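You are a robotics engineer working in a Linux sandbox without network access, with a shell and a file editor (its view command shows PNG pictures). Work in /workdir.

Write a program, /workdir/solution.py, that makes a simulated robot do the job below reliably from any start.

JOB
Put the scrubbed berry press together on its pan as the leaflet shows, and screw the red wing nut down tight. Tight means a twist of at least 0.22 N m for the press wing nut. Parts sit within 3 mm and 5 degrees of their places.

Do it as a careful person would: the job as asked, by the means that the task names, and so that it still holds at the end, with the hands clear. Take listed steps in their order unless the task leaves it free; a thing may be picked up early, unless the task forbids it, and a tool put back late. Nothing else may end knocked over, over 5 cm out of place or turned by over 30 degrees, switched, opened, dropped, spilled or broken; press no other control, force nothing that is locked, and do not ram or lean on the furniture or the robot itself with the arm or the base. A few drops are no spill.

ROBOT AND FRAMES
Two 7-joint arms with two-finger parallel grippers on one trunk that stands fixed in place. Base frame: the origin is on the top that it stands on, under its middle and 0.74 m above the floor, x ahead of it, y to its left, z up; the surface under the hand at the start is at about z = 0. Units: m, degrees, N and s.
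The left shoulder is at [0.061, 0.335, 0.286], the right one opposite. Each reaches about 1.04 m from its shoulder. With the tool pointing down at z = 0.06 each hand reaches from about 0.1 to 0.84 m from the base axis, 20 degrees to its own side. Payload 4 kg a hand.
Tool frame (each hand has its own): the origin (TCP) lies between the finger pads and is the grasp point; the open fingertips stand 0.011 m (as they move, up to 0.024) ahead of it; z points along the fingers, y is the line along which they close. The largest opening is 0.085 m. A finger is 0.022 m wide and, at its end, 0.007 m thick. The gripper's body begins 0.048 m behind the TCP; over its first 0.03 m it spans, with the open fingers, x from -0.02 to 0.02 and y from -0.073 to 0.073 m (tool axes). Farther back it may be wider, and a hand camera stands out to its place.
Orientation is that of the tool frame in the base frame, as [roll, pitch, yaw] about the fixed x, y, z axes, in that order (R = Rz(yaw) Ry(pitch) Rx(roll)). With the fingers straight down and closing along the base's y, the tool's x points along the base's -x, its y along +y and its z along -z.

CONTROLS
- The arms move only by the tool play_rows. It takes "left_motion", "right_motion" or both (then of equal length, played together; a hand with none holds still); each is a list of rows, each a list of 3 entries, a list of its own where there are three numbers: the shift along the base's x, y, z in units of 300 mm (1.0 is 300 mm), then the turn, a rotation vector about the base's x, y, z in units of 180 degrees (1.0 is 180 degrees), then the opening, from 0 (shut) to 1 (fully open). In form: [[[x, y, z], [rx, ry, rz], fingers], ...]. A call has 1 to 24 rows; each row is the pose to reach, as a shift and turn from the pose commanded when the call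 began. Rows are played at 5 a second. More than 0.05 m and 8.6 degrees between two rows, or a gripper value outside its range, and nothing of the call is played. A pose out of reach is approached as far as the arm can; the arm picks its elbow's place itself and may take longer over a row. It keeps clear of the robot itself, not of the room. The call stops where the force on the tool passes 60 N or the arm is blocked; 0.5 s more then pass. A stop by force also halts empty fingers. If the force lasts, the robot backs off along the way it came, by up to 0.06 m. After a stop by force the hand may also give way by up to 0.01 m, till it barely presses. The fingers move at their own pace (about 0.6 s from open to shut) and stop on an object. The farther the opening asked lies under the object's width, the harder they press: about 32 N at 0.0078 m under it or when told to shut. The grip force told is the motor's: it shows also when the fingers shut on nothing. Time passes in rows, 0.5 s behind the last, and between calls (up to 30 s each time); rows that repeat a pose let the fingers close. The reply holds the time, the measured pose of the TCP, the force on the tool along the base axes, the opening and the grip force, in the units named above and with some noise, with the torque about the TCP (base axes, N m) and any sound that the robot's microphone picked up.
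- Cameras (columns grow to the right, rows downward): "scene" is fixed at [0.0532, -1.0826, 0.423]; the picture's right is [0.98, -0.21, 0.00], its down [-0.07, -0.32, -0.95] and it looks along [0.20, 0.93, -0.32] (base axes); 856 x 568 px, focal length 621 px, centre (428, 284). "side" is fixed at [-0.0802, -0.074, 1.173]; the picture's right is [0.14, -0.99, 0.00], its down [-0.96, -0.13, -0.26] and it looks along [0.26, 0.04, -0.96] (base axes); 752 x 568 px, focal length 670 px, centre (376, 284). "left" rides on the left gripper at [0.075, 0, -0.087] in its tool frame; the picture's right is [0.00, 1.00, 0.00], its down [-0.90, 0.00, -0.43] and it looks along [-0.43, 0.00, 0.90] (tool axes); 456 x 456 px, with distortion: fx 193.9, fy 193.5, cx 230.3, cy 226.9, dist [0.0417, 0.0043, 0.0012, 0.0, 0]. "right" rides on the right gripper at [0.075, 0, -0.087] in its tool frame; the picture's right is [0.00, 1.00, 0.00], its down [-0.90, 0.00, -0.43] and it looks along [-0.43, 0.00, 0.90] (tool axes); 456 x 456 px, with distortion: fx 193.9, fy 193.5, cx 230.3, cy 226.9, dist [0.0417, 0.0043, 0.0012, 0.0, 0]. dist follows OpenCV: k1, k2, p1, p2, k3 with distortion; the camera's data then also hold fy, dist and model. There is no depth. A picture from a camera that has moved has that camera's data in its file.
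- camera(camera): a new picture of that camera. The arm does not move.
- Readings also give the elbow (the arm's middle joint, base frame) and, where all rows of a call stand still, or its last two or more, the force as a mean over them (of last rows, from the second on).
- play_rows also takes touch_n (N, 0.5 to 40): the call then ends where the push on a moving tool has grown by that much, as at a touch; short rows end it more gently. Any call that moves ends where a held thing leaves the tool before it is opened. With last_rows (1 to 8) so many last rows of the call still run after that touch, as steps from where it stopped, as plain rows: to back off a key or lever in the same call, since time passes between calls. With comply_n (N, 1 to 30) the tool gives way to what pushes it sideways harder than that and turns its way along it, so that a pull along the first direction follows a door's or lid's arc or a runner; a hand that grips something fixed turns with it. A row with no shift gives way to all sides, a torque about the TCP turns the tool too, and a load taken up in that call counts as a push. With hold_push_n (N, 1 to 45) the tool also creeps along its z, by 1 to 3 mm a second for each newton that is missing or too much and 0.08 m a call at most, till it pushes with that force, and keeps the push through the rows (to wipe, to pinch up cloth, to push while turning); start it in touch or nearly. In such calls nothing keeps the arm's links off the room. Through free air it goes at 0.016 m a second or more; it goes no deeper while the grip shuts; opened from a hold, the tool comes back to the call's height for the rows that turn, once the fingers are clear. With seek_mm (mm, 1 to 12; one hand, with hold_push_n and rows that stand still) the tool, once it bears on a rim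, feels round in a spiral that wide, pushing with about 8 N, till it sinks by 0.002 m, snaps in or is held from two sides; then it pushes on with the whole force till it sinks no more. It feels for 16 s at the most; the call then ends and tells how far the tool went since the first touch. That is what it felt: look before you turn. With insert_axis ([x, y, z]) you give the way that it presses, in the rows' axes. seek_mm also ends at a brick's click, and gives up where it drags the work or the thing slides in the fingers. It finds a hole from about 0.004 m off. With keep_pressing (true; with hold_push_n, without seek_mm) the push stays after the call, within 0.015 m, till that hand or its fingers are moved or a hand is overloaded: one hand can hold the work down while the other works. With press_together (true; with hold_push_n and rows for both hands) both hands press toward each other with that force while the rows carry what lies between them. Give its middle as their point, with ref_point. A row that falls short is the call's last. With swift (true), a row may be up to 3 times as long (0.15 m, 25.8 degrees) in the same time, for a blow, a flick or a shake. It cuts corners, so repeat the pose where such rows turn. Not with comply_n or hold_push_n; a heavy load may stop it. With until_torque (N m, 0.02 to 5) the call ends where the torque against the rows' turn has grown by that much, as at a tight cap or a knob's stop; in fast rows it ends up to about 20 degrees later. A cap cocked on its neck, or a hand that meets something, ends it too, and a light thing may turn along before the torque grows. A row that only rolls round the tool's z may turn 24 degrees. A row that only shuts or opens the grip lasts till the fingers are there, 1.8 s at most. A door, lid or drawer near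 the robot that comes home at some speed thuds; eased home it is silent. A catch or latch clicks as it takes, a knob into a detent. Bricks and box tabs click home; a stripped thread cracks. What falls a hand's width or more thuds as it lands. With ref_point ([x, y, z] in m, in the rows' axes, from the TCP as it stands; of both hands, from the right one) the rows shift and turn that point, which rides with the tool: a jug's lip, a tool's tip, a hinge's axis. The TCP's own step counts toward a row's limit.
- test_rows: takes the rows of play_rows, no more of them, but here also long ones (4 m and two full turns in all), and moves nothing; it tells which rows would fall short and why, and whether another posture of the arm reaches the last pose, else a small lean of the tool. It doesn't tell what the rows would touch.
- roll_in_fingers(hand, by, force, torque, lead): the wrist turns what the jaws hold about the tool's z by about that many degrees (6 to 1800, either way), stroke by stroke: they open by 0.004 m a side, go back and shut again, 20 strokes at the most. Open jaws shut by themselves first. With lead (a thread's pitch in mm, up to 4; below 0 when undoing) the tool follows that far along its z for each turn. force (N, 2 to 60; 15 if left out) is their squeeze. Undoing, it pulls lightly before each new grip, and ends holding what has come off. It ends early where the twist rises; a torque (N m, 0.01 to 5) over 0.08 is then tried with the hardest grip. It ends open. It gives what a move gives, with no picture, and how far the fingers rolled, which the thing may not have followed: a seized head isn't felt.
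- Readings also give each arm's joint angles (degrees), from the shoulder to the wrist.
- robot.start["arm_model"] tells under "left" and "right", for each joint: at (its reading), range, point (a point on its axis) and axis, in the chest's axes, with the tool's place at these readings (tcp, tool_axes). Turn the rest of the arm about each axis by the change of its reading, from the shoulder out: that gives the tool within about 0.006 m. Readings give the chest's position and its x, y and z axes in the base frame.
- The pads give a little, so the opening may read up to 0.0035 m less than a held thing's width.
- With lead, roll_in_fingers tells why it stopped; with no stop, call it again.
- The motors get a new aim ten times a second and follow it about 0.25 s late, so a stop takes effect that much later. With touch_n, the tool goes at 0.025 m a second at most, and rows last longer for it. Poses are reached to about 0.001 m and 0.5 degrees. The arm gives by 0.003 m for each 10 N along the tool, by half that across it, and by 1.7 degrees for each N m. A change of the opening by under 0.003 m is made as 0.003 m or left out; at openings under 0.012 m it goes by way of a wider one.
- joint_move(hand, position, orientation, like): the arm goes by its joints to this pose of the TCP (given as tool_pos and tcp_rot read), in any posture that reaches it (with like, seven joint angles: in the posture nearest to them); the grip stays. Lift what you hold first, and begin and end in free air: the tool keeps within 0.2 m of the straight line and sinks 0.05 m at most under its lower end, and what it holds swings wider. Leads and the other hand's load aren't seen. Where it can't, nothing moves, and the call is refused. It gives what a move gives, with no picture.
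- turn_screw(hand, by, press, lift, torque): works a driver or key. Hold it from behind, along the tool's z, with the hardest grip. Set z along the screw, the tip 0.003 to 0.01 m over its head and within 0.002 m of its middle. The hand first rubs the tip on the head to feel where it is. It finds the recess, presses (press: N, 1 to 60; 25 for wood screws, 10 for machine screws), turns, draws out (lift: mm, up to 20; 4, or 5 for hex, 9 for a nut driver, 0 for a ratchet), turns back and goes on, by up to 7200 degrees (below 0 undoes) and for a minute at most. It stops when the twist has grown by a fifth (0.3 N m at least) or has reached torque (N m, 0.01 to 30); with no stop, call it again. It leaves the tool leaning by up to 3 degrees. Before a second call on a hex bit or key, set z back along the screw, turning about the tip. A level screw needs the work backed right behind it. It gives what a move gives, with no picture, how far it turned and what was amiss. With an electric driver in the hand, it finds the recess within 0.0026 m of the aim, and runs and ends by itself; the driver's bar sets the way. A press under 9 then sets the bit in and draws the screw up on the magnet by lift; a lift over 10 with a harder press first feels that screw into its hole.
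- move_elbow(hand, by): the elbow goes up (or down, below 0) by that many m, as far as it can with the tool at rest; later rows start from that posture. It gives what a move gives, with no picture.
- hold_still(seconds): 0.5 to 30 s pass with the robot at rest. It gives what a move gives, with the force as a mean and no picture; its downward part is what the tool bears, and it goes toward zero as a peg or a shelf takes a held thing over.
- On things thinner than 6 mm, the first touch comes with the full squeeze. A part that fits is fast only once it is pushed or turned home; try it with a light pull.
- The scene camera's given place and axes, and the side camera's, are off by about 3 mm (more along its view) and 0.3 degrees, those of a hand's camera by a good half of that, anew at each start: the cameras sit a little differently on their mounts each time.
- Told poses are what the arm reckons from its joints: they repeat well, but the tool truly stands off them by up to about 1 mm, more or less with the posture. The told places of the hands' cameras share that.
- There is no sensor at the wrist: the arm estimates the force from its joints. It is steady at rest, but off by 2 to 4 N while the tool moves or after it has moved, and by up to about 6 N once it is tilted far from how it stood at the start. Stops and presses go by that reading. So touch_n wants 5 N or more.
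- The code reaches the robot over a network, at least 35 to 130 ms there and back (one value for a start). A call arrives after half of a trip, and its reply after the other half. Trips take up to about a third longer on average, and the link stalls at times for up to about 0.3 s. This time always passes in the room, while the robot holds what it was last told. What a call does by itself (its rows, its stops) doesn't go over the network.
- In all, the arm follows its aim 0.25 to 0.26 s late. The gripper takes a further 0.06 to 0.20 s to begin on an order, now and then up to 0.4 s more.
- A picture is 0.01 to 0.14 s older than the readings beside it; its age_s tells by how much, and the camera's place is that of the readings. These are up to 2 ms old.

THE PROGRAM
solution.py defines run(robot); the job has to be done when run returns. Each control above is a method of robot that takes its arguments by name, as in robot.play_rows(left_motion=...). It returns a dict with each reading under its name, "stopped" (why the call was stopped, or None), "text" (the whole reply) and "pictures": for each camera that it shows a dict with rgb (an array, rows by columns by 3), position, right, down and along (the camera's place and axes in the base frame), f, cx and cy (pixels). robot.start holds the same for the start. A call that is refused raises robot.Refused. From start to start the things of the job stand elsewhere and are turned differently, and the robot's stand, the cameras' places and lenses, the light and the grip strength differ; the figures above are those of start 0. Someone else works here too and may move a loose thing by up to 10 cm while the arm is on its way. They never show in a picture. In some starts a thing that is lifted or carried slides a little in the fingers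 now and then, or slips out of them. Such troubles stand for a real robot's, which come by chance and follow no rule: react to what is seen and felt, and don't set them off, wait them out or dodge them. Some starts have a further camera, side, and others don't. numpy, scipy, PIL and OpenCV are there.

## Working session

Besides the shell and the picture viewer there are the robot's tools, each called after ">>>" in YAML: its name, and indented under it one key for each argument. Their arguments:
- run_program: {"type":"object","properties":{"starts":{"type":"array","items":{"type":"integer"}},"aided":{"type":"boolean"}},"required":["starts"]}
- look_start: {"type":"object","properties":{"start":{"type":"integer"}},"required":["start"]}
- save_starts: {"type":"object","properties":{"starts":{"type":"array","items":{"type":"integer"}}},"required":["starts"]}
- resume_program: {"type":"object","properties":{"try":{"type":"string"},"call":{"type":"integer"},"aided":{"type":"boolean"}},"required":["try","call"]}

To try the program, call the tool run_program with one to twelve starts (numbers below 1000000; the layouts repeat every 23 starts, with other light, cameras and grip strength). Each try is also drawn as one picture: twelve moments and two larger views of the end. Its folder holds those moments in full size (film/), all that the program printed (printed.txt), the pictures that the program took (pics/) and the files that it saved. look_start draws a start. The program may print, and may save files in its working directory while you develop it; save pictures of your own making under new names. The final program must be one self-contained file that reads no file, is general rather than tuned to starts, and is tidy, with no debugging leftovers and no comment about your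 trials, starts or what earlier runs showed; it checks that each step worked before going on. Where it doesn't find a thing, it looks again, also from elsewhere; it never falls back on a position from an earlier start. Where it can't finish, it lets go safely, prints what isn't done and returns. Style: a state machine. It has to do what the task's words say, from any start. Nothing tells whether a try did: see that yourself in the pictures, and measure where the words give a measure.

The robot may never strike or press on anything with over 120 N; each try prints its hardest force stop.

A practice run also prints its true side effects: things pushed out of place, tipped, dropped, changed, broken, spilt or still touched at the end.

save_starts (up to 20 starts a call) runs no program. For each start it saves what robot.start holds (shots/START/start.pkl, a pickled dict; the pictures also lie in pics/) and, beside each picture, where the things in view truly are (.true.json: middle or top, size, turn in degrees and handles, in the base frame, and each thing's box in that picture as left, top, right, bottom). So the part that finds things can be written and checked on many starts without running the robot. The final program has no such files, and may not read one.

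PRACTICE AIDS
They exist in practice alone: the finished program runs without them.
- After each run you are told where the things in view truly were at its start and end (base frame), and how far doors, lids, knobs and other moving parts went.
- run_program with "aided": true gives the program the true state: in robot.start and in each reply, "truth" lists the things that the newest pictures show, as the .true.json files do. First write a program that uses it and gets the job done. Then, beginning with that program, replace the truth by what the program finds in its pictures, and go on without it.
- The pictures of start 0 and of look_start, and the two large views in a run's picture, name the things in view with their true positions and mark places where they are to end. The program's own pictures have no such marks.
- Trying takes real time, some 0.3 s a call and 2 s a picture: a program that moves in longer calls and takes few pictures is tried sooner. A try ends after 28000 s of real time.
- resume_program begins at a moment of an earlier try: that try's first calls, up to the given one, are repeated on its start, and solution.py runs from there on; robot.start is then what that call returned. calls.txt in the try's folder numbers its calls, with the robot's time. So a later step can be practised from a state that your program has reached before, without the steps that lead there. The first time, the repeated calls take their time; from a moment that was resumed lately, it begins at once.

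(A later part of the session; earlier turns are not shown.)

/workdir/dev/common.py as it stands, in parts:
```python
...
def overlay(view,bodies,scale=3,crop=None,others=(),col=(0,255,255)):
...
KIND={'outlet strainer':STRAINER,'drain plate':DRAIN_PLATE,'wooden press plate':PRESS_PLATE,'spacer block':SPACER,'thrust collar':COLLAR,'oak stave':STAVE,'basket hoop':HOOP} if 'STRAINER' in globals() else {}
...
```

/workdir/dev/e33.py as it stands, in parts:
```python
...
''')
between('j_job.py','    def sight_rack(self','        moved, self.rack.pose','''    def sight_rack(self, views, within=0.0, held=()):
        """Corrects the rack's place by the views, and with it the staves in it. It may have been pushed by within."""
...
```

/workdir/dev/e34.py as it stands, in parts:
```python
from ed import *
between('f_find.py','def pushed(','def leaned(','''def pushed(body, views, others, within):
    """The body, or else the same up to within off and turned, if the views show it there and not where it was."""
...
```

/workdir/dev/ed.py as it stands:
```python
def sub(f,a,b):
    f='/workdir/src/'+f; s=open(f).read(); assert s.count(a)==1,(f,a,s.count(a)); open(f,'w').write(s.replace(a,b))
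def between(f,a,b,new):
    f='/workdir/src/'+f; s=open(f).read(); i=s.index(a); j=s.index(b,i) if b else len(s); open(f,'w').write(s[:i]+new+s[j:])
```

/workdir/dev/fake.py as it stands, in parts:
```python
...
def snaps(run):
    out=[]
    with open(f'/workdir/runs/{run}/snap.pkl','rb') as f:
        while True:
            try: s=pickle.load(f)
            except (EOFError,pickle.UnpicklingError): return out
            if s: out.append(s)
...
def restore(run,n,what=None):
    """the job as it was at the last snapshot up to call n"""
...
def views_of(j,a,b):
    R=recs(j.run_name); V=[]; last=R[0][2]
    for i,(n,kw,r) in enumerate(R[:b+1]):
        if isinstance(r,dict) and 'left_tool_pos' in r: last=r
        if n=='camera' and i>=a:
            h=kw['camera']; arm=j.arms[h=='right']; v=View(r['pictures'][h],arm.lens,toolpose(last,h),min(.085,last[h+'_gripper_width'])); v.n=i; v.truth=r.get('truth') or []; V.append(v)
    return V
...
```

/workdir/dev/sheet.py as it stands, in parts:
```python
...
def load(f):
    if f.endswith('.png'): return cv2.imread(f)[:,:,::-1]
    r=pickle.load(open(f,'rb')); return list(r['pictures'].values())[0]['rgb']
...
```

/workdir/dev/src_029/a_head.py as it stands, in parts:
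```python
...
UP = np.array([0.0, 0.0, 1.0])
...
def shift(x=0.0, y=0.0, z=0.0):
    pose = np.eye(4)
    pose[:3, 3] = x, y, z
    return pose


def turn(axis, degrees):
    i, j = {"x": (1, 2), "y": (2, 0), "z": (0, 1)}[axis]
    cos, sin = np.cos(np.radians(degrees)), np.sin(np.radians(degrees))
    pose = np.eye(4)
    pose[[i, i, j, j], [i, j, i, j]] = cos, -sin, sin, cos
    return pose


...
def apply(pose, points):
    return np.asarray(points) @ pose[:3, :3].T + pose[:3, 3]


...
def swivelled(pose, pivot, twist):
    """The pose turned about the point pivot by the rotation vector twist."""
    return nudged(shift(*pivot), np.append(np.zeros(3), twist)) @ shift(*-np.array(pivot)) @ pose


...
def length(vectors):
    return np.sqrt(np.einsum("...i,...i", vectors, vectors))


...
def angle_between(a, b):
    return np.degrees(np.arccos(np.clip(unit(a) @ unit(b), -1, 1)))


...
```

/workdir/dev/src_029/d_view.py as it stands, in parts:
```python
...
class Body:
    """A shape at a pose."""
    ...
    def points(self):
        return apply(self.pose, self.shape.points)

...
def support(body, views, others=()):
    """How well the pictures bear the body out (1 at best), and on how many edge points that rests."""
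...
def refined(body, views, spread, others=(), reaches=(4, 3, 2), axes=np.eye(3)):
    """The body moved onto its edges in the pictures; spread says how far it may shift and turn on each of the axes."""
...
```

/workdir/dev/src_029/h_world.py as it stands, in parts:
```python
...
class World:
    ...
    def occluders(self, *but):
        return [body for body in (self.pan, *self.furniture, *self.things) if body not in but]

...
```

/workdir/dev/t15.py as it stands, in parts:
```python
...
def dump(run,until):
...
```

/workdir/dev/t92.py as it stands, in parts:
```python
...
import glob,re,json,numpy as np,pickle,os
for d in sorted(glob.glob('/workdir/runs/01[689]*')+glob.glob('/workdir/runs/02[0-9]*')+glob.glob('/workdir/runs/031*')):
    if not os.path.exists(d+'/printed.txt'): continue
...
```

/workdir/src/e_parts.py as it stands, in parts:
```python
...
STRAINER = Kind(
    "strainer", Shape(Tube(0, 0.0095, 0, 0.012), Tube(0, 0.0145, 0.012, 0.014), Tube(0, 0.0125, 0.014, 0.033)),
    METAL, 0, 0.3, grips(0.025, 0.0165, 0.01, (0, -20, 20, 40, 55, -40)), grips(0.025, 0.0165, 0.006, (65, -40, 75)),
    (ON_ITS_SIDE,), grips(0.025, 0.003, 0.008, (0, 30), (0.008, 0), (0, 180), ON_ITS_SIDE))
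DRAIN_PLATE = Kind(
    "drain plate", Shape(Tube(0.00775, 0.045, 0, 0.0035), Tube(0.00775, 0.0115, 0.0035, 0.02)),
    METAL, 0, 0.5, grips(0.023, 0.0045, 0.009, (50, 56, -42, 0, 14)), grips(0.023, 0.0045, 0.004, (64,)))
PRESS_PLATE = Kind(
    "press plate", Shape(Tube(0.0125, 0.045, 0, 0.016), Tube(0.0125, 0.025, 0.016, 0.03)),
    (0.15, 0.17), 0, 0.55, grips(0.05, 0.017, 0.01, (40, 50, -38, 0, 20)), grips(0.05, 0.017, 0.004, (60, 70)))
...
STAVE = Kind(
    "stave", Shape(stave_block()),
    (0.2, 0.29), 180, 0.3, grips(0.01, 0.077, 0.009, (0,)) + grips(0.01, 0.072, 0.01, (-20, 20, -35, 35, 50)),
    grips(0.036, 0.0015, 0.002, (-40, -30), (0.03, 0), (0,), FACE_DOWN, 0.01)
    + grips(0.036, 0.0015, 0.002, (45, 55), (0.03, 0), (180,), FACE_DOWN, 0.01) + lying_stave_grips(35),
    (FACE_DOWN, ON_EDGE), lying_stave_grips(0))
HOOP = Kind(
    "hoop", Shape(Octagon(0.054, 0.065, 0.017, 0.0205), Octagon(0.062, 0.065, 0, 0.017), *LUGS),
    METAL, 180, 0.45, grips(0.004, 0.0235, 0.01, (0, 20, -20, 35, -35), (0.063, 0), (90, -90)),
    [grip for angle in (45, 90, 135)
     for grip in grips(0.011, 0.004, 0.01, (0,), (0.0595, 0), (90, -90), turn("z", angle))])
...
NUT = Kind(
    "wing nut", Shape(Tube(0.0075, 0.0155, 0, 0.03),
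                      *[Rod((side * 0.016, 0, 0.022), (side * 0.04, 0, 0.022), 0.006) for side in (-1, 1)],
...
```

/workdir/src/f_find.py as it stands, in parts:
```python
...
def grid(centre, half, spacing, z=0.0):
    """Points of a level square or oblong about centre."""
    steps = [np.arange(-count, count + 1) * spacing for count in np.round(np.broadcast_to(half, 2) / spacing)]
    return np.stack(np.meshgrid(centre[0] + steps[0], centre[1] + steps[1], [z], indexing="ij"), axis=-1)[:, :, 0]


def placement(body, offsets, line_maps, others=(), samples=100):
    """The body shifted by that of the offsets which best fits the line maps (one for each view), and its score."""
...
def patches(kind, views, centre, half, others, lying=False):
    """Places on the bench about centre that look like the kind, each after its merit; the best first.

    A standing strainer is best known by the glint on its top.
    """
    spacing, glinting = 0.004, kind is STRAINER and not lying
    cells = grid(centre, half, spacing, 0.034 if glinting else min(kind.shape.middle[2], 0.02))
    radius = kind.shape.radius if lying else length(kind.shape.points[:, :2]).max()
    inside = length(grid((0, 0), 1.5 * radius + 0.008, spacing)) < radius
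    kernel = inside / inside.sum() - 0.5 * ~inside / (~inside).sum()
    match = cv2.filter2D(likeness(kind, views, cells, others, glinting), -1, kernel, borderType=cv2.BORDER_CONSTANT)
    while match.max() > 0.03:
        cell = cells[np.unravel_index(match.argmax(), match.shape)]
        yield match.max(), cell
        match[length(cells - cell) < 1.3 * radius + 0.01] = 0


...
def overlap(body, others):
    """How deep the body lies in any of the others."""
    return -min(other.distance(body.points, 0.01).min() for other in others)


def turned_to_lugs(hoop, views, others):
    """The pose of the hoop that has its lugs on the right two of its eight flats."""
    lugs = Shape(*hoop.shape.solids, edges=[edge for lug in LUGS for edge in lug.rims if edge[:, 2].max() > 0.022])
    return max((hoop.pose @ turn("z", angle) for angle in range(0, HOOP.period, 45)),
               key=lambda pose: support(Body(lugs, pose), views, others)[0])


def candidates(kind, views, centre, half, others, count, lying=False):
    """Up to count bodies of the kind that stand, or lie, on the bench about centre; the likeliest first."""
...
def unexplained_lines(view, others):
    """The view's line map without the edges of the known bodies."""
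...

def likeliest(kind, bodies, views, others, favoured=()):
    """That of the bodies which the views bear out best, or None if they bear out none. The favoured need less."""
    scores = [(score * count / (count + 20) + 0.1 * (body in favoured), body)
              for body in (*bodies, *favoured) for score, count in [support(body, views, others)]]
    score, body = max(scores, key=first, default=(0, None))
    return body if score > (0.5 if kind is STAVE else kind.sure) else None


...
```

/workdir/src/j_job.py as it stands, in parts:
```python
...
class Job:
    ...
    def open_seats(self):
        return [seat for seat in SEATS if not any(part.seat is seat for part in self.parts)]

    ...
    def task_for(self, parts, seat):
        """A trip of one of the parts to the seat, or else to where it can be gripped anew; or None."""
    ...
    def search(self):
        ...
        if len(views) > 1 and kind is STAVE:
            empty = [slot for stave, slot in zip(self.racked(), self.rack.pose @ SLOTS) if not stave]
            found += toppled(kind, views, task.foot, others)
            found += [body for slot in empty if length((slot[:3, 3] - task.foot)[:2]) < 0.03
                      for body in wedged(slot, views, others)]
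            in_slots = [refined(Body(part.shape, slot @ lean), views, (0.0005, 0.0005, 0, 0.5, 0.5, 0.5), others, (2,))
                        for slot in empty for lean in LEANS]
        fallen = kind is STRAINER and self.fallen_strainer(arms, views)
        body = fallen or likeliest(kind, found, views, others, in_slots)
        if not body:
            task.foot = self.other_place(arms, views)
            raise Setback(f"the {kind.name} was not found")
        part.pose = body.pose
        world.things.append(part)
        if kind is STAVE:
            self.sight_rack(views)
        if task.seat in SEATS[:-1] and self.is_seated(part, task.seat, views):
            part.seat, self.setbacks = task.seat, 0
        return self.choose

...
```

```bash
cd /workdir/dev
cat > e35.py <<'E'
from ed import *
sub('f_find.py','''def likeliest(kind''','''def perched(kind, views, foot, others):
    """Bodies of the kind that have come down on something near the point foot, and rest there level or askew."""
    line_maps = {view: unexplained_lines(view, others) for view in views}

    def best(poses, layers, count):
        found = [placement(Body(kind.shape, pose), offsets.reshape(-1, 3), line_maps, samples=50)
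                 for pose in poses for offsets in layers]
        return [body for _, body in sorted(found, key=first, reverse=True)[:count]]

    poses = [shift(*foot[:2]) @ turn("z", angle) for angle in range(0, 45 if kind is HOOP else kind.period or 1, 12)]
    level, = best(poses, [grid((0, 0), 0.16, 0.005, z) for z in np.arange(0, 0.17, 0.01)], 1)
    if kind is HOOP:
        level.pose = turned_to_lugs(level, views, others)
    poses = [swivelled(level.pose, level.middle, apply(turn("z", azimuth), (tilt, 0, 0)))
             for tilt in range(0, 51, 10) for azimuth in range(0, 360 if tilt else 1, 30)]
    for body in best(poses, [0.003 * np.array(list(itertools.product(range(-4, 5), repeat=3)))], 4):
        body = refined(body, views, (0.003,) * 3 + (5, 5, 5 * bool(kind.period)), others)
        if body.points[:, 2].min() > -0.004 and overlap(body, others) < 0.005:
            yield body


def likeliest(kind''')
E
python3 e35.py; cat > t93.py <<'E'
"""perched() on logged searches: RUN[@N]..."""
from fake import *
ims=[]
for arg in sys.argv[1:]:
  for d in sorted(glob.glob('/workdir/runs/'+arg.split('@')[0])):
    run=d.split('/')[-1]
    if not os.path.exists(d+'/log.pkl'): continue
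    S=snaps(run)
    for i,(a,b) in enumerate(zip(S,S[1:]+[dict(n=9999)])):
        if a['what']!='search' or not a['task'] or a['parts'][a['task']['part']][0] in('stave',): continue
        if ('@' in arg and not a['n']<=int(arg.split('@')[1])<=b['n']) or ('@' not in arg and S[i-1]['what']=='search'): continue
        j=restore(run,a['n'],'search'); V=views_of(j,a['n']+1,b['n'])[:4]; p=j.task.part; k=p.kind
        if len(V)<2: continue
        O=j.world.occluders(p); t=time.time(); F=list(perched(k,V,j.task.foot,O)); dt=time.time()-t
        C=candidates(k,V,j.task.foot,.16,O,1); K=[q.middle for q in j.parts if q.kind is k and q is not p]+[np.full(3,9.)]
        T=list({tuple(x['centre']):x for v in V for x in v.truth if KIND[x['name']] is k}.values()); tr=max(T,key=lambda x:length(np.array(x['centre'])-K).min()) if T else None
        f=lambda b:'%.2f/%d t%d e%s'%(*support(b,V,O),angle_between(b.pose[:3,2],UP),round(1e3*length(b.middle-tr['centre']),1) if tr else '?')
        best=max(F,key=lambda b:support(b,V,O)[0],default=None)
        print(run[:3]+run[9:],a['n'],k.name[:6],tr and (round(tr['centre'][2],3),tr['tilt']),'bench',[f(b) for b in C],'perched',best and f(best),round(dt),flush=True)
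        if '@' in arg: ims+=[overlay(v,[best or Body(k.shape,shift(*(tr['centre'] if tr else j.task.foot)))],3,150,O) for v in V]+[np.zeros((450,450,3),np.uint8)]*(4-len(V))
if ims: cv2.imwrite('/workdir/v/o.png',cv2.resize(np.vstack([np.hstack(ims[i:i+4]) for i in range(0,len(ims),4)]),None,fx=.8,fy=.8,interpolation=cv2.INTER_AREA)[...,::-1])
E
(python3 t93.py '031*' > /tmp/a0 2>&1 & python3 t93.py '028*' > /tmp/a1 2>&1; wait); cat /tmp/a0 /tmp/a1
```

```text
03162 155 spacer (0.011, 0) bench ['0.85/467 t0 e0.9'] perched 0.85/471 t2 e0.8 3
03163 483 wing n None bench ['0.81/624 t0 e?'] perched 0.80/629 t1 e? 17
03164 128 press  (0.015, 0) bench ['0.92/790 t0 e1.1'] perched 0.92/788 t0 e2.1 3
03164 176 spacer (0.011, 0) bench ['0.85/468 t0 e0.4'] perched 0.84/467 t2 e2.0 2
03165 44 strain (0.018, 0) bench ['0.44/150 t0 e1.6'] perched 0.46/149 t8 e2.7 2
03165 184 spacer (0.011, 0) bench ['0.83/421 t0 e0.6'] perched 0.82/416 t2 e0.6 3
03167 95 drain  (0.01, 0) bench ['0.70/525 t0 e2.1'] perched 0.71/529 t4 e1.9 3
03168 44 strain (0.018, 0) bench [] perched 0.71/71 t31 e164.5 2
03171 45 strain (0.018, 0) bench ['0.47/166 t0 e1.7'] perched 0.51/157 t5 e2.2 2
03171 187 spacer (0.011, 0) bench ['0.85/472 t0 e1.1'] perched 0.85/473 t0 e2.1 3
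03171 507 collar (0.005, 0) bench ['0.91/335 t0 e0.4'] perched 0.91/336 t3 e1.6 2
03171 527 collar (0.005, 0) bench ['0.93/336 t0 e0.2'] perched 0.93/342 t3 e2.0 2
03171 548 collar (0.005, 180) bench ['0.91/355 t0 e0.4'] perched 0.91/367 t4 e1.4 2
03171 603 wing n None bench ['0.76/636 t0 e?'] perched 0.77/634 t0 e? 17
03173 448 hoop (0.036, 13) bench ['0.58/1357 t0 e14.3'] perched 0.80/1515 t13 e0.9 10
03173 466 hoop (0.036, 13) bench ['0.55/1400 t0 e14.4'] perched 0.75/1472 t13 e0.7 10
03173 494 hoop (0.036, 13) bench ['0.57/1332 t0 e14.3'] perched 0.80/1446 t13 e0.9 10
03173 506 hoop (0.036, 13) bench ['0.62/1378 t0 e14.4'] perched 0.80/1481 t13 e0.8 10
03173 532 hoop (0.036, 13) bench ['0.54/1364 t0 e14.2'] perched 0.78/1479 t12 e1.3 10
03173 571 hoop (0.022, 0) bench [] perched 0.50/1498 t10 e18.3 10
03173 647 collar (0.005, 0) bench ['0.93/336 t0 e0.8'] perched 0.93/344 t4 e1.6 3
02837 633 hoop (0.022, 0) bench ['0.76/1388 t0 e0.5'] perched 0.77/1377 t0 e1.7 10
02842 44 strain (0.018, 0) bench ['0.43/148 t0 e1.6'] perched 0.44/149 t8 e2.6 2
02842 134 press  (0.015, 0) bench ['0.91/802 t0 e0.2'] perched 0.91/800 t0 e0.6 3
02842 209 spacer (0.011, 0) bench ['0.82/474 t0 e0.4'] perched 0.82/477 t3 e0.8 2
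02846 137 spacer (0.011, 0) bench ['0.86/472 t0 e1.0'] perched 0.85/470 t1 e1.1 2
02849 69 drain  (0.01, 0) bench ['0.72/306 t0 e0.4'] perched 0.68/307 t2 e1.5 3
02850 753 hoop (0.163, 8) bench [] perched 0.50/1464 t2 e9.1 10
02851 625 hoop (0.022, 0) bench ['0.79/1356 t0 e1.5'] perched None 9
02851 647 hoop (0.022, 0) bench ['0.81/1353 t0 e1.4'] perched 0.82/1346 t0 e2.3 10
02853 128 spacer (0.011, 0) bench ['0.86/454 t0 e1.4'] perched 0.86/463 t3 e1.2 3
02854 45 strain (0.014, 96) bench [] perched None 2
02854 68 strain (0.014, 96) bench [] perched 0.40/139 t17 e272.1 2
02854 92 strain (0.014, 96) bench [] perched 0.65/62 t17 e268.3 2
02855 859 hoop (0.165, 10) bench [] perched 0.82/1369 t9 e0.8 10
02855 910 hoop (0.155, 1) bench [] perched 0.80/1560 t1 e1.0 11
```

```bash
cd /workdir/dev; cat x10.py | head -40; cat > e36.py <<'E'
from ed import *
sub('j_job.py','''        body = fallen or likeliest(kind, found, views, others, in_slots)
''','''        body = fallen or likeliest(kind, found, views, others, in_slots)
        if len(views) > 1 and kind not in (STAVE, STRAINER):
            body = likeliest(kind, perched(kind, views, task.foot, others), views, others, [body] if body else [])
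''')
sub('f_find.py','''        if body.points[:, 2].min() > -0.004 and overlap(body, others) < 0.005:
''','''        if body.points[:, 2].min() > -0.004 and overlap(body, others) < 0.005:
''')
E
python3 e36.py; sed -n '/def _likeliest/,+2p' hook.py
```

```text
# ---- experiment: dropped staves, hoop held by the end of its lug
_rng = None
_drops = []
_grasp = Job.grasp
def grasp(self):
    global _rng
    task, arm = self.task, self.task.arm
    if _rng is None:
        _rng = np.random.default_rng(int(abs(self.readings.robot.start['left_tool_pos'][0] * 1e4)))
        _drops.extend(sorted(_rng.choice(7, 2, replace=False).tolist()))
    done = 8 - sum(r is not None for r in self.racked())
    if not (task.part in self.racked() and _drops and done >= _drops[0]):
        return _grasp(self)
    _drops.pop(0)
    arm.set_opening(0)
    task.hold = inverse(task.part.pose) @ arm.pose
    self.world.things.remove(task.part)
    h = _rng.choice([0.03, 0.04, 0.06, 0.1])
    start = arm.pose
    arm.go(shift(z=0.025) @ start, stride=0.01)
    off = _rng.normal(size=6) * [0.002, 0.002, 0, 2, 2, 1]
    arm.go(nudged(shift(z=h) @ start, off), stride=0.02)
    print('@%d DROP' % _L['n'], h, np.round(off * [1e3, 1e3, 1, 1, 1, 1], 1).tolist(), 'racked', 8 - done)
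    arm.grip = 0.02
    arm.go(shift(z=0.01) @ arm.aim, pause=2)
    raise Setback('dropped on purpose')
Job.grasp = grasp
_grasp5, _sagged, _H = Job.grasp, sagged, {'n': 0, 'blind': False}
def grasp(self):
    task, arm = self.task, self.task.arm
    if task.part.kind is not HOOP:
        return _grasp5(self)
    _H['n'] += 1
    _H['blind'] = False
    if _H['n'] > 1:
        return _grasp5(self)
    up, _H['blind'] = _rng.uniform(0.011, 0.0155), _rng.random() < 0.5
    print('@%d DROP hoop held high' % _L['n'], round(up, 4), 'blind', _H['blind'])
def _likeliest(b, out, kind, bodies, views, others, fav=()):
    print('@%d likeliest' % _L['n'], sorted({(round(float(s), 2), n, round(angle_between(b.pose[:3, 2], UP))) for b in [*bodies, *fav] for s, n in [support(b, views, others)]})[::-1][:5])
def _swung(b, out, body, view, *a):
```

```bash
cd /workdir/dev; cat > t94.py <<'E'
"""MC: is there a grip on a part that was moved to under / next to the pan"""
from fake import *
rng=np.random.default_rng(int(sys.argv[1])); runs=[d.split('/')[-1] for d in sorted(glob.glob('/workdir/runs/031*')) if '68' not in d]; out=[]
for run in runs[int(sys.argv[1])::2]:
    S=[s for s in snaps(run) if s['what']=='choose']
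    for _ in range(int(sys.argv[2])):
        name=rng.choice(['strainer','strainer','drain plate','press plate','spacer','spacer','collar','wing nut'])
        for s in S:
            j=restore(run,s['n'],'choose')
            if j.open_seats and j.open_seats[0].kind.name==name: break
        else: continue
        seat=j.open_seats[0]; p=next(p for p in j.parts if p.kind is seat.kind and not p.seat); c=j.world.pan.pose[:3,3]
        for _ in range(200):
            r,az=rng.uniform(.08,.15),rng.uniform(-180,180); p.pose=shift(*(c*[1,1,0]+apply(turn('z',az),(r,0,0))))@turn('z',rng.uniform(0,180))
            if overlap(p,j.world.occluders(p))<-.005: break
        t0=time.time(); t=j.task_for([p],seat); k=p.kind
        out.append((name,r,az,t and (k.grips+k.spare_grips+k.lying_grips).index(t.grip)))
pickle.dump(out,open(f'/tmp/u{sys.argv[1]}.pkl','wb'))
E
cat > t95.py <<'E'
import pickle
o=pickle.load(open('/tmp/u0.pkl','rb'))+pickle.load(open('/tmp/u1.pkl','rb'))
for k in sorted({x[0] for x in o}): print(k,' '.join(f'{1e3*r:.0f}@{az:.0f}:{"--" if g is None else g}' for n,r,az,g in sorted(o,key=lambda x:x[1]) if n==k))
print(sum(x[3] is not None for x in o),len(o))
E
time (python3 t94.py 0 10 & python3 t94.py 1 10; wait); python3 t95.py; sed -n '/^def fingertip/,/^class Kin/p' ../src/b_kin.py
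```

```text
collar 81@77:-- 84@-34:-- 85@167:-- 90@-34:-- 95@50:-- 107@-58:2 107@-97:4 109@-142:-- 121@19:-- 122@-76:4 125@161:-- 125@42:1 131@55:1 137@149:-- 139@-27:0 144@-157:1 148@-35:0
drain plate 89@-45:-- 92@-40:-- 92@46:-- 111@-48:-- 116@-56:-- 119@-76:0 124@-31:0 130@-81:0 131@-150:5 138@-39:0
press plate 81@-71:-- 84@-59:-- 86@75:-- 86@47:-- 88@44:-- 117@-69:5 119@34:-- 128@-40:5 131@41:4 132@54:0 141@48:0 144@61:0 149@165:--
spacer 82@83:-- 86@71:-- 86@-38:-- 87@-39:6 89@84:-- 96@44:5 98@-36:-- 102@69:-- 104@-39:5 105@51:0 113@-81:5 113@149:-- 119@-87:5 120@-38:5 123@150:-- 125@40:-- 127@-49:0 133@-58:1 135@-80:0 137@37:0 140@33:1 143@-28:0 144@22:-- 145@-156:1 148@45:3 149@26:-- 150@-54:0
strainer 80@-48:-- 81@-49:-- 86@-27:-- 86@28:-- 87@46:-- 95@-31:-- 99@-78:-- 99@27:-- 100@-67:-- 112@165:-- 114@-28:-- 116@-26:-- 117@-98:6 118@-72:6 120@170:-- 125@-163:1 125@31:1 127@-66:6 130@144:-- 133@35:7 134@172:1 134@140:0 135@20:0 136@62:0 142@-66:6 142@58:-- 142@-99:0 148@-15:1
wing nut 81@93:-- 82@-25:-- 88@-33:-- 89@-154:-- 105@26:-- 119@-40:3 120@37:-- 121@-72:3 121@-166:-- 127@151:-- 132@-21:-- 136@47:1 138@-30:-- 141@48:3 146@-146:1
53 110
def fingertip(opening):
    """How far the fingertips stand ahead of the TCP."""
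    return np.sqrt(0.0572 ** 2 - (opening / 2 - 0.0052) ** 2) - 0.0325


def hand_spheres(opening):
    """The gripper, its camera and the wrist as spheres (x, y, z, radius) in the tool frame."""
    y, tip, share = opening / 2, fingertip(opening), opening / FULL_OPENING
    knee = (0.007, y + 0.025, tip - 0.047, 0.008)
    quarter = [(0.007, y + 0.0035, tip - 0.004, 0.004), (0.0, y + 0.0035, tip - 0.004, 0.004),
               *np.linspace((0.004, y + 0.007, tip - 0.013, 0.007), (0.004, y + 0.007, tip - 0.033, 0.007), 3),
               *np.linspace(knee, (0.007, 0.058 + 0.006 * share, -0.062 - 0.026 * share, 0.008), 5),
               *np.linspace((0.012, y + 0.008, tip - 0.046, 0.008), (0.012, 0.013, -0.079, 0.008), 5)]
    half = [(0, 0.012, -0.068, 0.02), (0, 0.024, -0.088, 0.02), (0.024, 0.012, -0.112, 0.015),
            (-0.044, 0.011, -0.093, 0.015), (-0.044, 0.011, -0.11, 0.015), (0.062, 0.028, -0.155, 0.022)]
    middle = [(0.084, 0, -0.099, 0.019), (0.055, 0, -0.113, 0.01), (0.062, 0, -0.155, 0.022),
              (0, 0, -0.125, 0.04), (0, 0, -0.16, 0.042), (0, 0, -0.2, 0.045), (0, 0, -0.25, 0.055)]
    half += [(side * x, y, z, radius) for x, y, z, radius in quarter for side in (-1, 1)]
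    return np.array(middle + [(x, side * y, z, radius) for x, y, z, radius in half for side in (-1, 1)])


class Kinematics:
real	7m6.780s
user	13m37.991s
sys	0m1.255s
```

```bash
cd /workdir; ls; cat build.sh; wc -l src/*; cat dev/hook.py; cat dev/x10.py
```

```text
__pycache__
build.sh
dev
pics
runs
shots
solution.py
src
start0
v
#!/bin/bash
# ./build.sh            -> final program
# ./build.sh dev [file] -> with the logging hook (and an experiment that redefines run)
cd /workdir
cat src/*.py > solution.py
if [ "$1" = dev ]; then [ -n "$2" ] && cat "$2" >> solution.py; cat dev/hook.py >> solution.py; fi
python3 -m py_compile solution.py && wc -l solution.py
    93 src/a_head.py
   120 src/b_kin.py
   121 src/c_shapes.py
   253 src/d_view.py
   177 src/e_parts.py
   346 src/f_find.py
   190 src/g_arm.py
   178 src/h_world.py
   697 src/j_job.py
  2175 total


# ---- dev hook
import pickle as _pickle, time as _time, traceback as _tb
np.set_printoptions(precision=4, suppress=True, linewidth=220)
_L = {'r': {}, 'n': 0, 'sup': None}
def _wrap(owner, name, after=None, before=None):
    f = owner[name] if isinstance(owner, dict) else getattr(owner, name, None)
    if f is None: return
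    def g(*a, **k):
        b = before(*a, **k) if before else None
        out = f(*a, **k)
        try:
            if after: after(b, out, *a, **k)
        except Exception as e: print('HOOKERR', name, repr(e))
        return out
    g.__name__ = name
    if isinstance(owner, dict): owner[name] = g
    else: setattr(owner, name, g)
def _mm(v): return np.round(np.array(v) * 1e3, 1).tolist()
def _truth(body):
    T = _L['r'].get('truth')
    if not T: return None
    t = min(T, key=lambda t: length(np.array(t['centre']) - body.middle))
    return t if length(np.array(t['centre']) - body.middle) < 0.03 else None
def _err(body, R=np.eye(3)):
    t = _truth(body)
    return ('err', _mm((body.middle - t['centre']) @ R), 'tilt', t['tilt']) if t else ()
def _sight(b, out, job, part, *a, **k):
    print('@%d sight' % _L['n'], part.kind.name, out, np.round(_L['sup'], 2).tolist(), _mm((part.pose - b)[:2, 3]), *_err(part, part.pose[:3, :3] if part.kind is STAVE else np.eye(3)))
def _inhand(b, out, body, view, *a, **k):
    print('@%d inhand' % _L['n'], _mm(out), *_err(Body(body.shape, shift(z=-out) @ body.pose), np.column_stack([unit(view.tool[:3, 0] * [1, 1, 0]), view.tool[:3, 1], UP])))
def _measure(b, out, job):
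    print('      pan', _mm((out - job.pans[job.task.arm].pose @ job.task.seat.pose)[:3, 3]))
def _choose(b, out, job):
    t = job.task
    if t and out and out.__name__ == 'approach':
        print('@%d CHOOSE' % _L['n'], t.part.kind.name, SEATS.index(t.seat) if t.seat in SEATS else 'ASIDE', t.arm.hand, 'grip', (t.part.kind.grips + t.part.kind.spare_grips + t.part.kind.lying_grips).index(t.grip), 'course', t.way.course[0, 0], 'tilt', round(angle_between(t.part.pose[:3, 2], UP)), 'to tilt', round(angle_between(t.seat.pose[:3, 2], UP)), 'cost', round(t.way.cost, 1), _mm(t.part.pose[:2, 3]), 'cpu', round(_time.process_time()))
def _nut(b, out, job):
    t = job.task
    print('@%d nut' % _L['n'], t.strokes, 'torque', t.torque, 'z', _mm(t.part.pose[2, 3] - t.seat.pose[2, 3]), 'lag', round(wrapped(heading(t.part.pose[:2, 0]) - heading(t.arm.pose[:2, 0]), 180)), np.round(_L['sup'], 2).tolist(), 'q7', round(np.degrees(t.arm.posture[6])))
def _release(job):
    print('@%d release' % _L['n'], job.task.part.kind.name, 'off', _mm(job.task.arm.pose[:3, 3] - job.task.way.end[:3, 3]))
def _cands(b, out, kind, *a, **k):
    print('@%d found' % _L['n'], kind.name, [np.round(c.pose[:2, 3], 3).tolist() for c in out])
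def _search(b, out, job):
    p = job.task.part
    print('@%d search' % _L['n'], p.kind.name, _mm(p.middle), 'tilt', round(angle_between(p.pose[:3, 2], UP)), *_err(p))
def _likeliest(b, out, kind, bodies, views, others, fav=()):
    print('@%d likeliest' % _L['n'], sorted({(round(float(s), 2), n, round(angle_between(b.pose[:3, 2], UP))) for b in [*bodies, *fav] for s, n in [support(b, views, others)]})[::-1][:5])
def _swung(b, out, body, view, *a):
    print('@%d swung' % _L['n'], np.round(difference(out.pose, body.pose).reshape(2, 3) @ view.tool[:3, :3] * [[1e3], [1]], 1).ravel().tolist(), 'sup', round(support(out, [view])[0], 2), 'tilt', round(angle_between(out.pose[:3, 2], UP), 1), *_err(out))
def _rise(arm, h, *a, **k):
    if h < 0.3 and _tb.extract_stack()[-3].name == 'insert': print('@%d PROBE' % _L['n'], round(arm.height, 4))
def _snapshot(job, what, n):
    w, t = job.world, job.task
    if not w or not job.parts: return None
    return dict(what=what, n=n, parts=[(p.kind.name, p.pose.copy(), SEATS.index(p.seat) if p.seat else None, p in w.things) for p in job.parts],
                rack=job.rack.pose.copy(), pan=w.pan.pose, pans=[job.pans[a].pose for a in job.arms], leaf=w.furniture[-1].pose if w.furniture[-1].shape is LEAFLET else None,
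                lens=[(a.lens.mount, a.lens.cast) for a in job.arms], q=[a.posture for a in job.arms], opening=[a.opening for a in job.arms], active=job.active and job.arms.index(job.active), setbacks=job.setbacks,
                task=t and dict(part=job.parts.index(t.part), arm=job.arms.index(t.arm), foot=t.foot.copy(), seat=t.seat.pose, grip=(t.grip.pose, t.grip.width), end=t.way.end, course=t.way.course, top=t.way.top, hold=t.hold))
def _snap(what):
    def before(job):
        with open('snap.pkl', 'ab') as f: _pickle.dump(_snapshot(job, what, _L['n']), f)
    return before
if 'Job' in globals():
    for _w in ('choose', 'search', 'approach', 'carry'): _wrap(Job, _w, None, _snap(_w))
    _wrap(globals(), 'support', lambda b, out, *a, **k: _L.update(sup=out))
    _wrap(Job, 'search', _search); _wrap(globals(), 'likeliest', _likeliest); _wrap(globals(), 'swung', _swung)
    _wrap(globals(), 'slide', _inhand); _wrap(globals(), 'candidates', _cands)
    _wrap(Job, 'sight', _sight, lambda job, part, *a, **k: part.pose.copy()); _wrap(Job, 'measure', _measure); _wrap(Job, 'choose', _choose)
    _wrap(Job, 'inspect_nut', _nut); _wrap(Job, 'release', None, _release); _wrap(Arm, 'rise_to', None, _rise)
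class _Logged:
    def __init__(s, robot):
        s.robot, s.start, s.Refused, s.n = robot, robot.start, robot.Refused, 0
        s.f = open('log.pkl', 'wb'); _pickle.dump(('start', {}, robot.start), s.f); s.t0 = _time.time()
    def __getattr__(s, name):
        def call(**kw):
            s.n += 1; t = _time.time()
            try:
                r = getattr(s.robot, name)(**kw)
            except s.robot.Refused as e:
                _pickle.dump((name, kw, str(e)), s.f); print('   #%d' % s.n, name, 'REFUSED', e); raise
            _pickle.dump((name, kw, r), s.f); s.f.flush(); _L['r'] = r; _L['n'] = s.n
            h = kw.get('hand') or kw.get('camera') or ('left' if 'left_motion' in kw else 'right')
            o = {k: v for k, v in kw.items() if not k.endswith('motion') and k not in ('hand', 'position', 'orientation')}
            if 'like' in o: o['like'] = np.round(o['like']).astype(int).tolist()
            if h + '_tool_pos' in r:
                known = set(s.start) | {'truth'}
                extra = {k: v for k, v in r.items() if k not in known and 'mean' not in k and 'joints allow' not in k}
                print('   #%d %.1fs(%d)' % (s.n, r['time_s'], _time.time() - s.t0), name[:5], h[0], len(kw.get(h + '_motion', '')), o or '', r[h + '_tool_pos'], r[h + '_tcp_rot'], 'F', r[h + '_wrist_force'], 'T', r[h + '_ft_torque'],
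                      'w', r[h + '_gripper_width'], r[h + '_grip_force'], 'q', np.round(r[h + '_joint angles']).astype(int).tolist(), r['stopped'] or '', extra or '', list(r['pictures']) or '')
            else:
                print('   #%d' % s.n, name, o, '' if name == 'camera' else r['text'][:300])
            return r
        return call
_run = run
def run(robot):
    try:
        _run(_Logged(robot))
    except Exception:
        print(_tb.format_exc())
    print('cpu', _time.process_time())
    print('\n' * 3000)


# ---- experiment: dropped staves, hoop held by the end of its lug
_rng = None
_drops = []
_grasp = Job.grasp
def grasp(self):
    global _rng
    task, arm = self.task, self.task.arm
    if _rng is None:
        _rng = np.random.default_rng(int(abs(self.readings.robot.start['left_tool_pos'][0] * 1e4)))
        _drops.extend(sorted(_rng.choice(7, 2, replace=False).tolist()))
    done = 8 - sum(r is not None for r in self.racked())
    if not (task.part in self.racked() and _drops and done >= _drops[0]):
        return _grasp(self)
    _drops.pop(0)
    arm.set_opening(0)
    task.hold = inverse(task.part.pose) @ arm.pose
    self.world.things.remove(task.part)
    h = _rng.choice([0.03, 0.04, 0.06, 0.1])
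    start = arm.pose
    arm.go(shift(z=0.025) @ start, stride=0.01)
    off = _rng.normal(size=6) * [0.002, 0.002, 0, 2, 2, 1]
    arm.go(nudged(shift(z=h) @ start, off), stride=0.02)
    print('@%d DROP' % _L['n'], h, np.round(off * [1e3, 1e3, 1, 1, 1, 1], 1).tolist(), 'racked', 8 - done)
    arm.grip = 0.02
    arm.go(shift(z=0.01) @ arm.aim, pause=2)
    raise Setback('dropped on purpose')
Job.grasp = grasp
_grasp5, _sagged, _H = Job.grasp, sagged, {'n': 0, 'blind': False}
def grasp(self):
    task, arm = self.task, self.task.arm
    if task.part.kind is not HOOP:
        return _grasp5(self)
    _H['n'] += 1
    _H['blind'] = False
    if _H['n'] > 1:
        return _grasp5(self)
    up, _H['blind'] = _rng.uniform(0.011, 0.0155), _rng.random() < 0.5
    print('@%d DROP hoop held high' % _L['n'], round(up, 4), 'blind', _H['blind'])
    arm.go(shift(z=up) @ arm.aim, pause=1)
    out = _grasp5(self)
    if task.hold is not None:
        task.hold = inverse(task.part.pose) @ task.way.end
    return out
Job.grasp = grasp
def sagged(hoop, view, pivot):
    out = _sagged(hoop, view, pivot)
    print('@%d swung sagged' % _L['n'], out is not hoop, round(angle_between(out.pose[:3, 2], UP), 1), *_err(out))
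    return hoop if _H['blind'] else out
```

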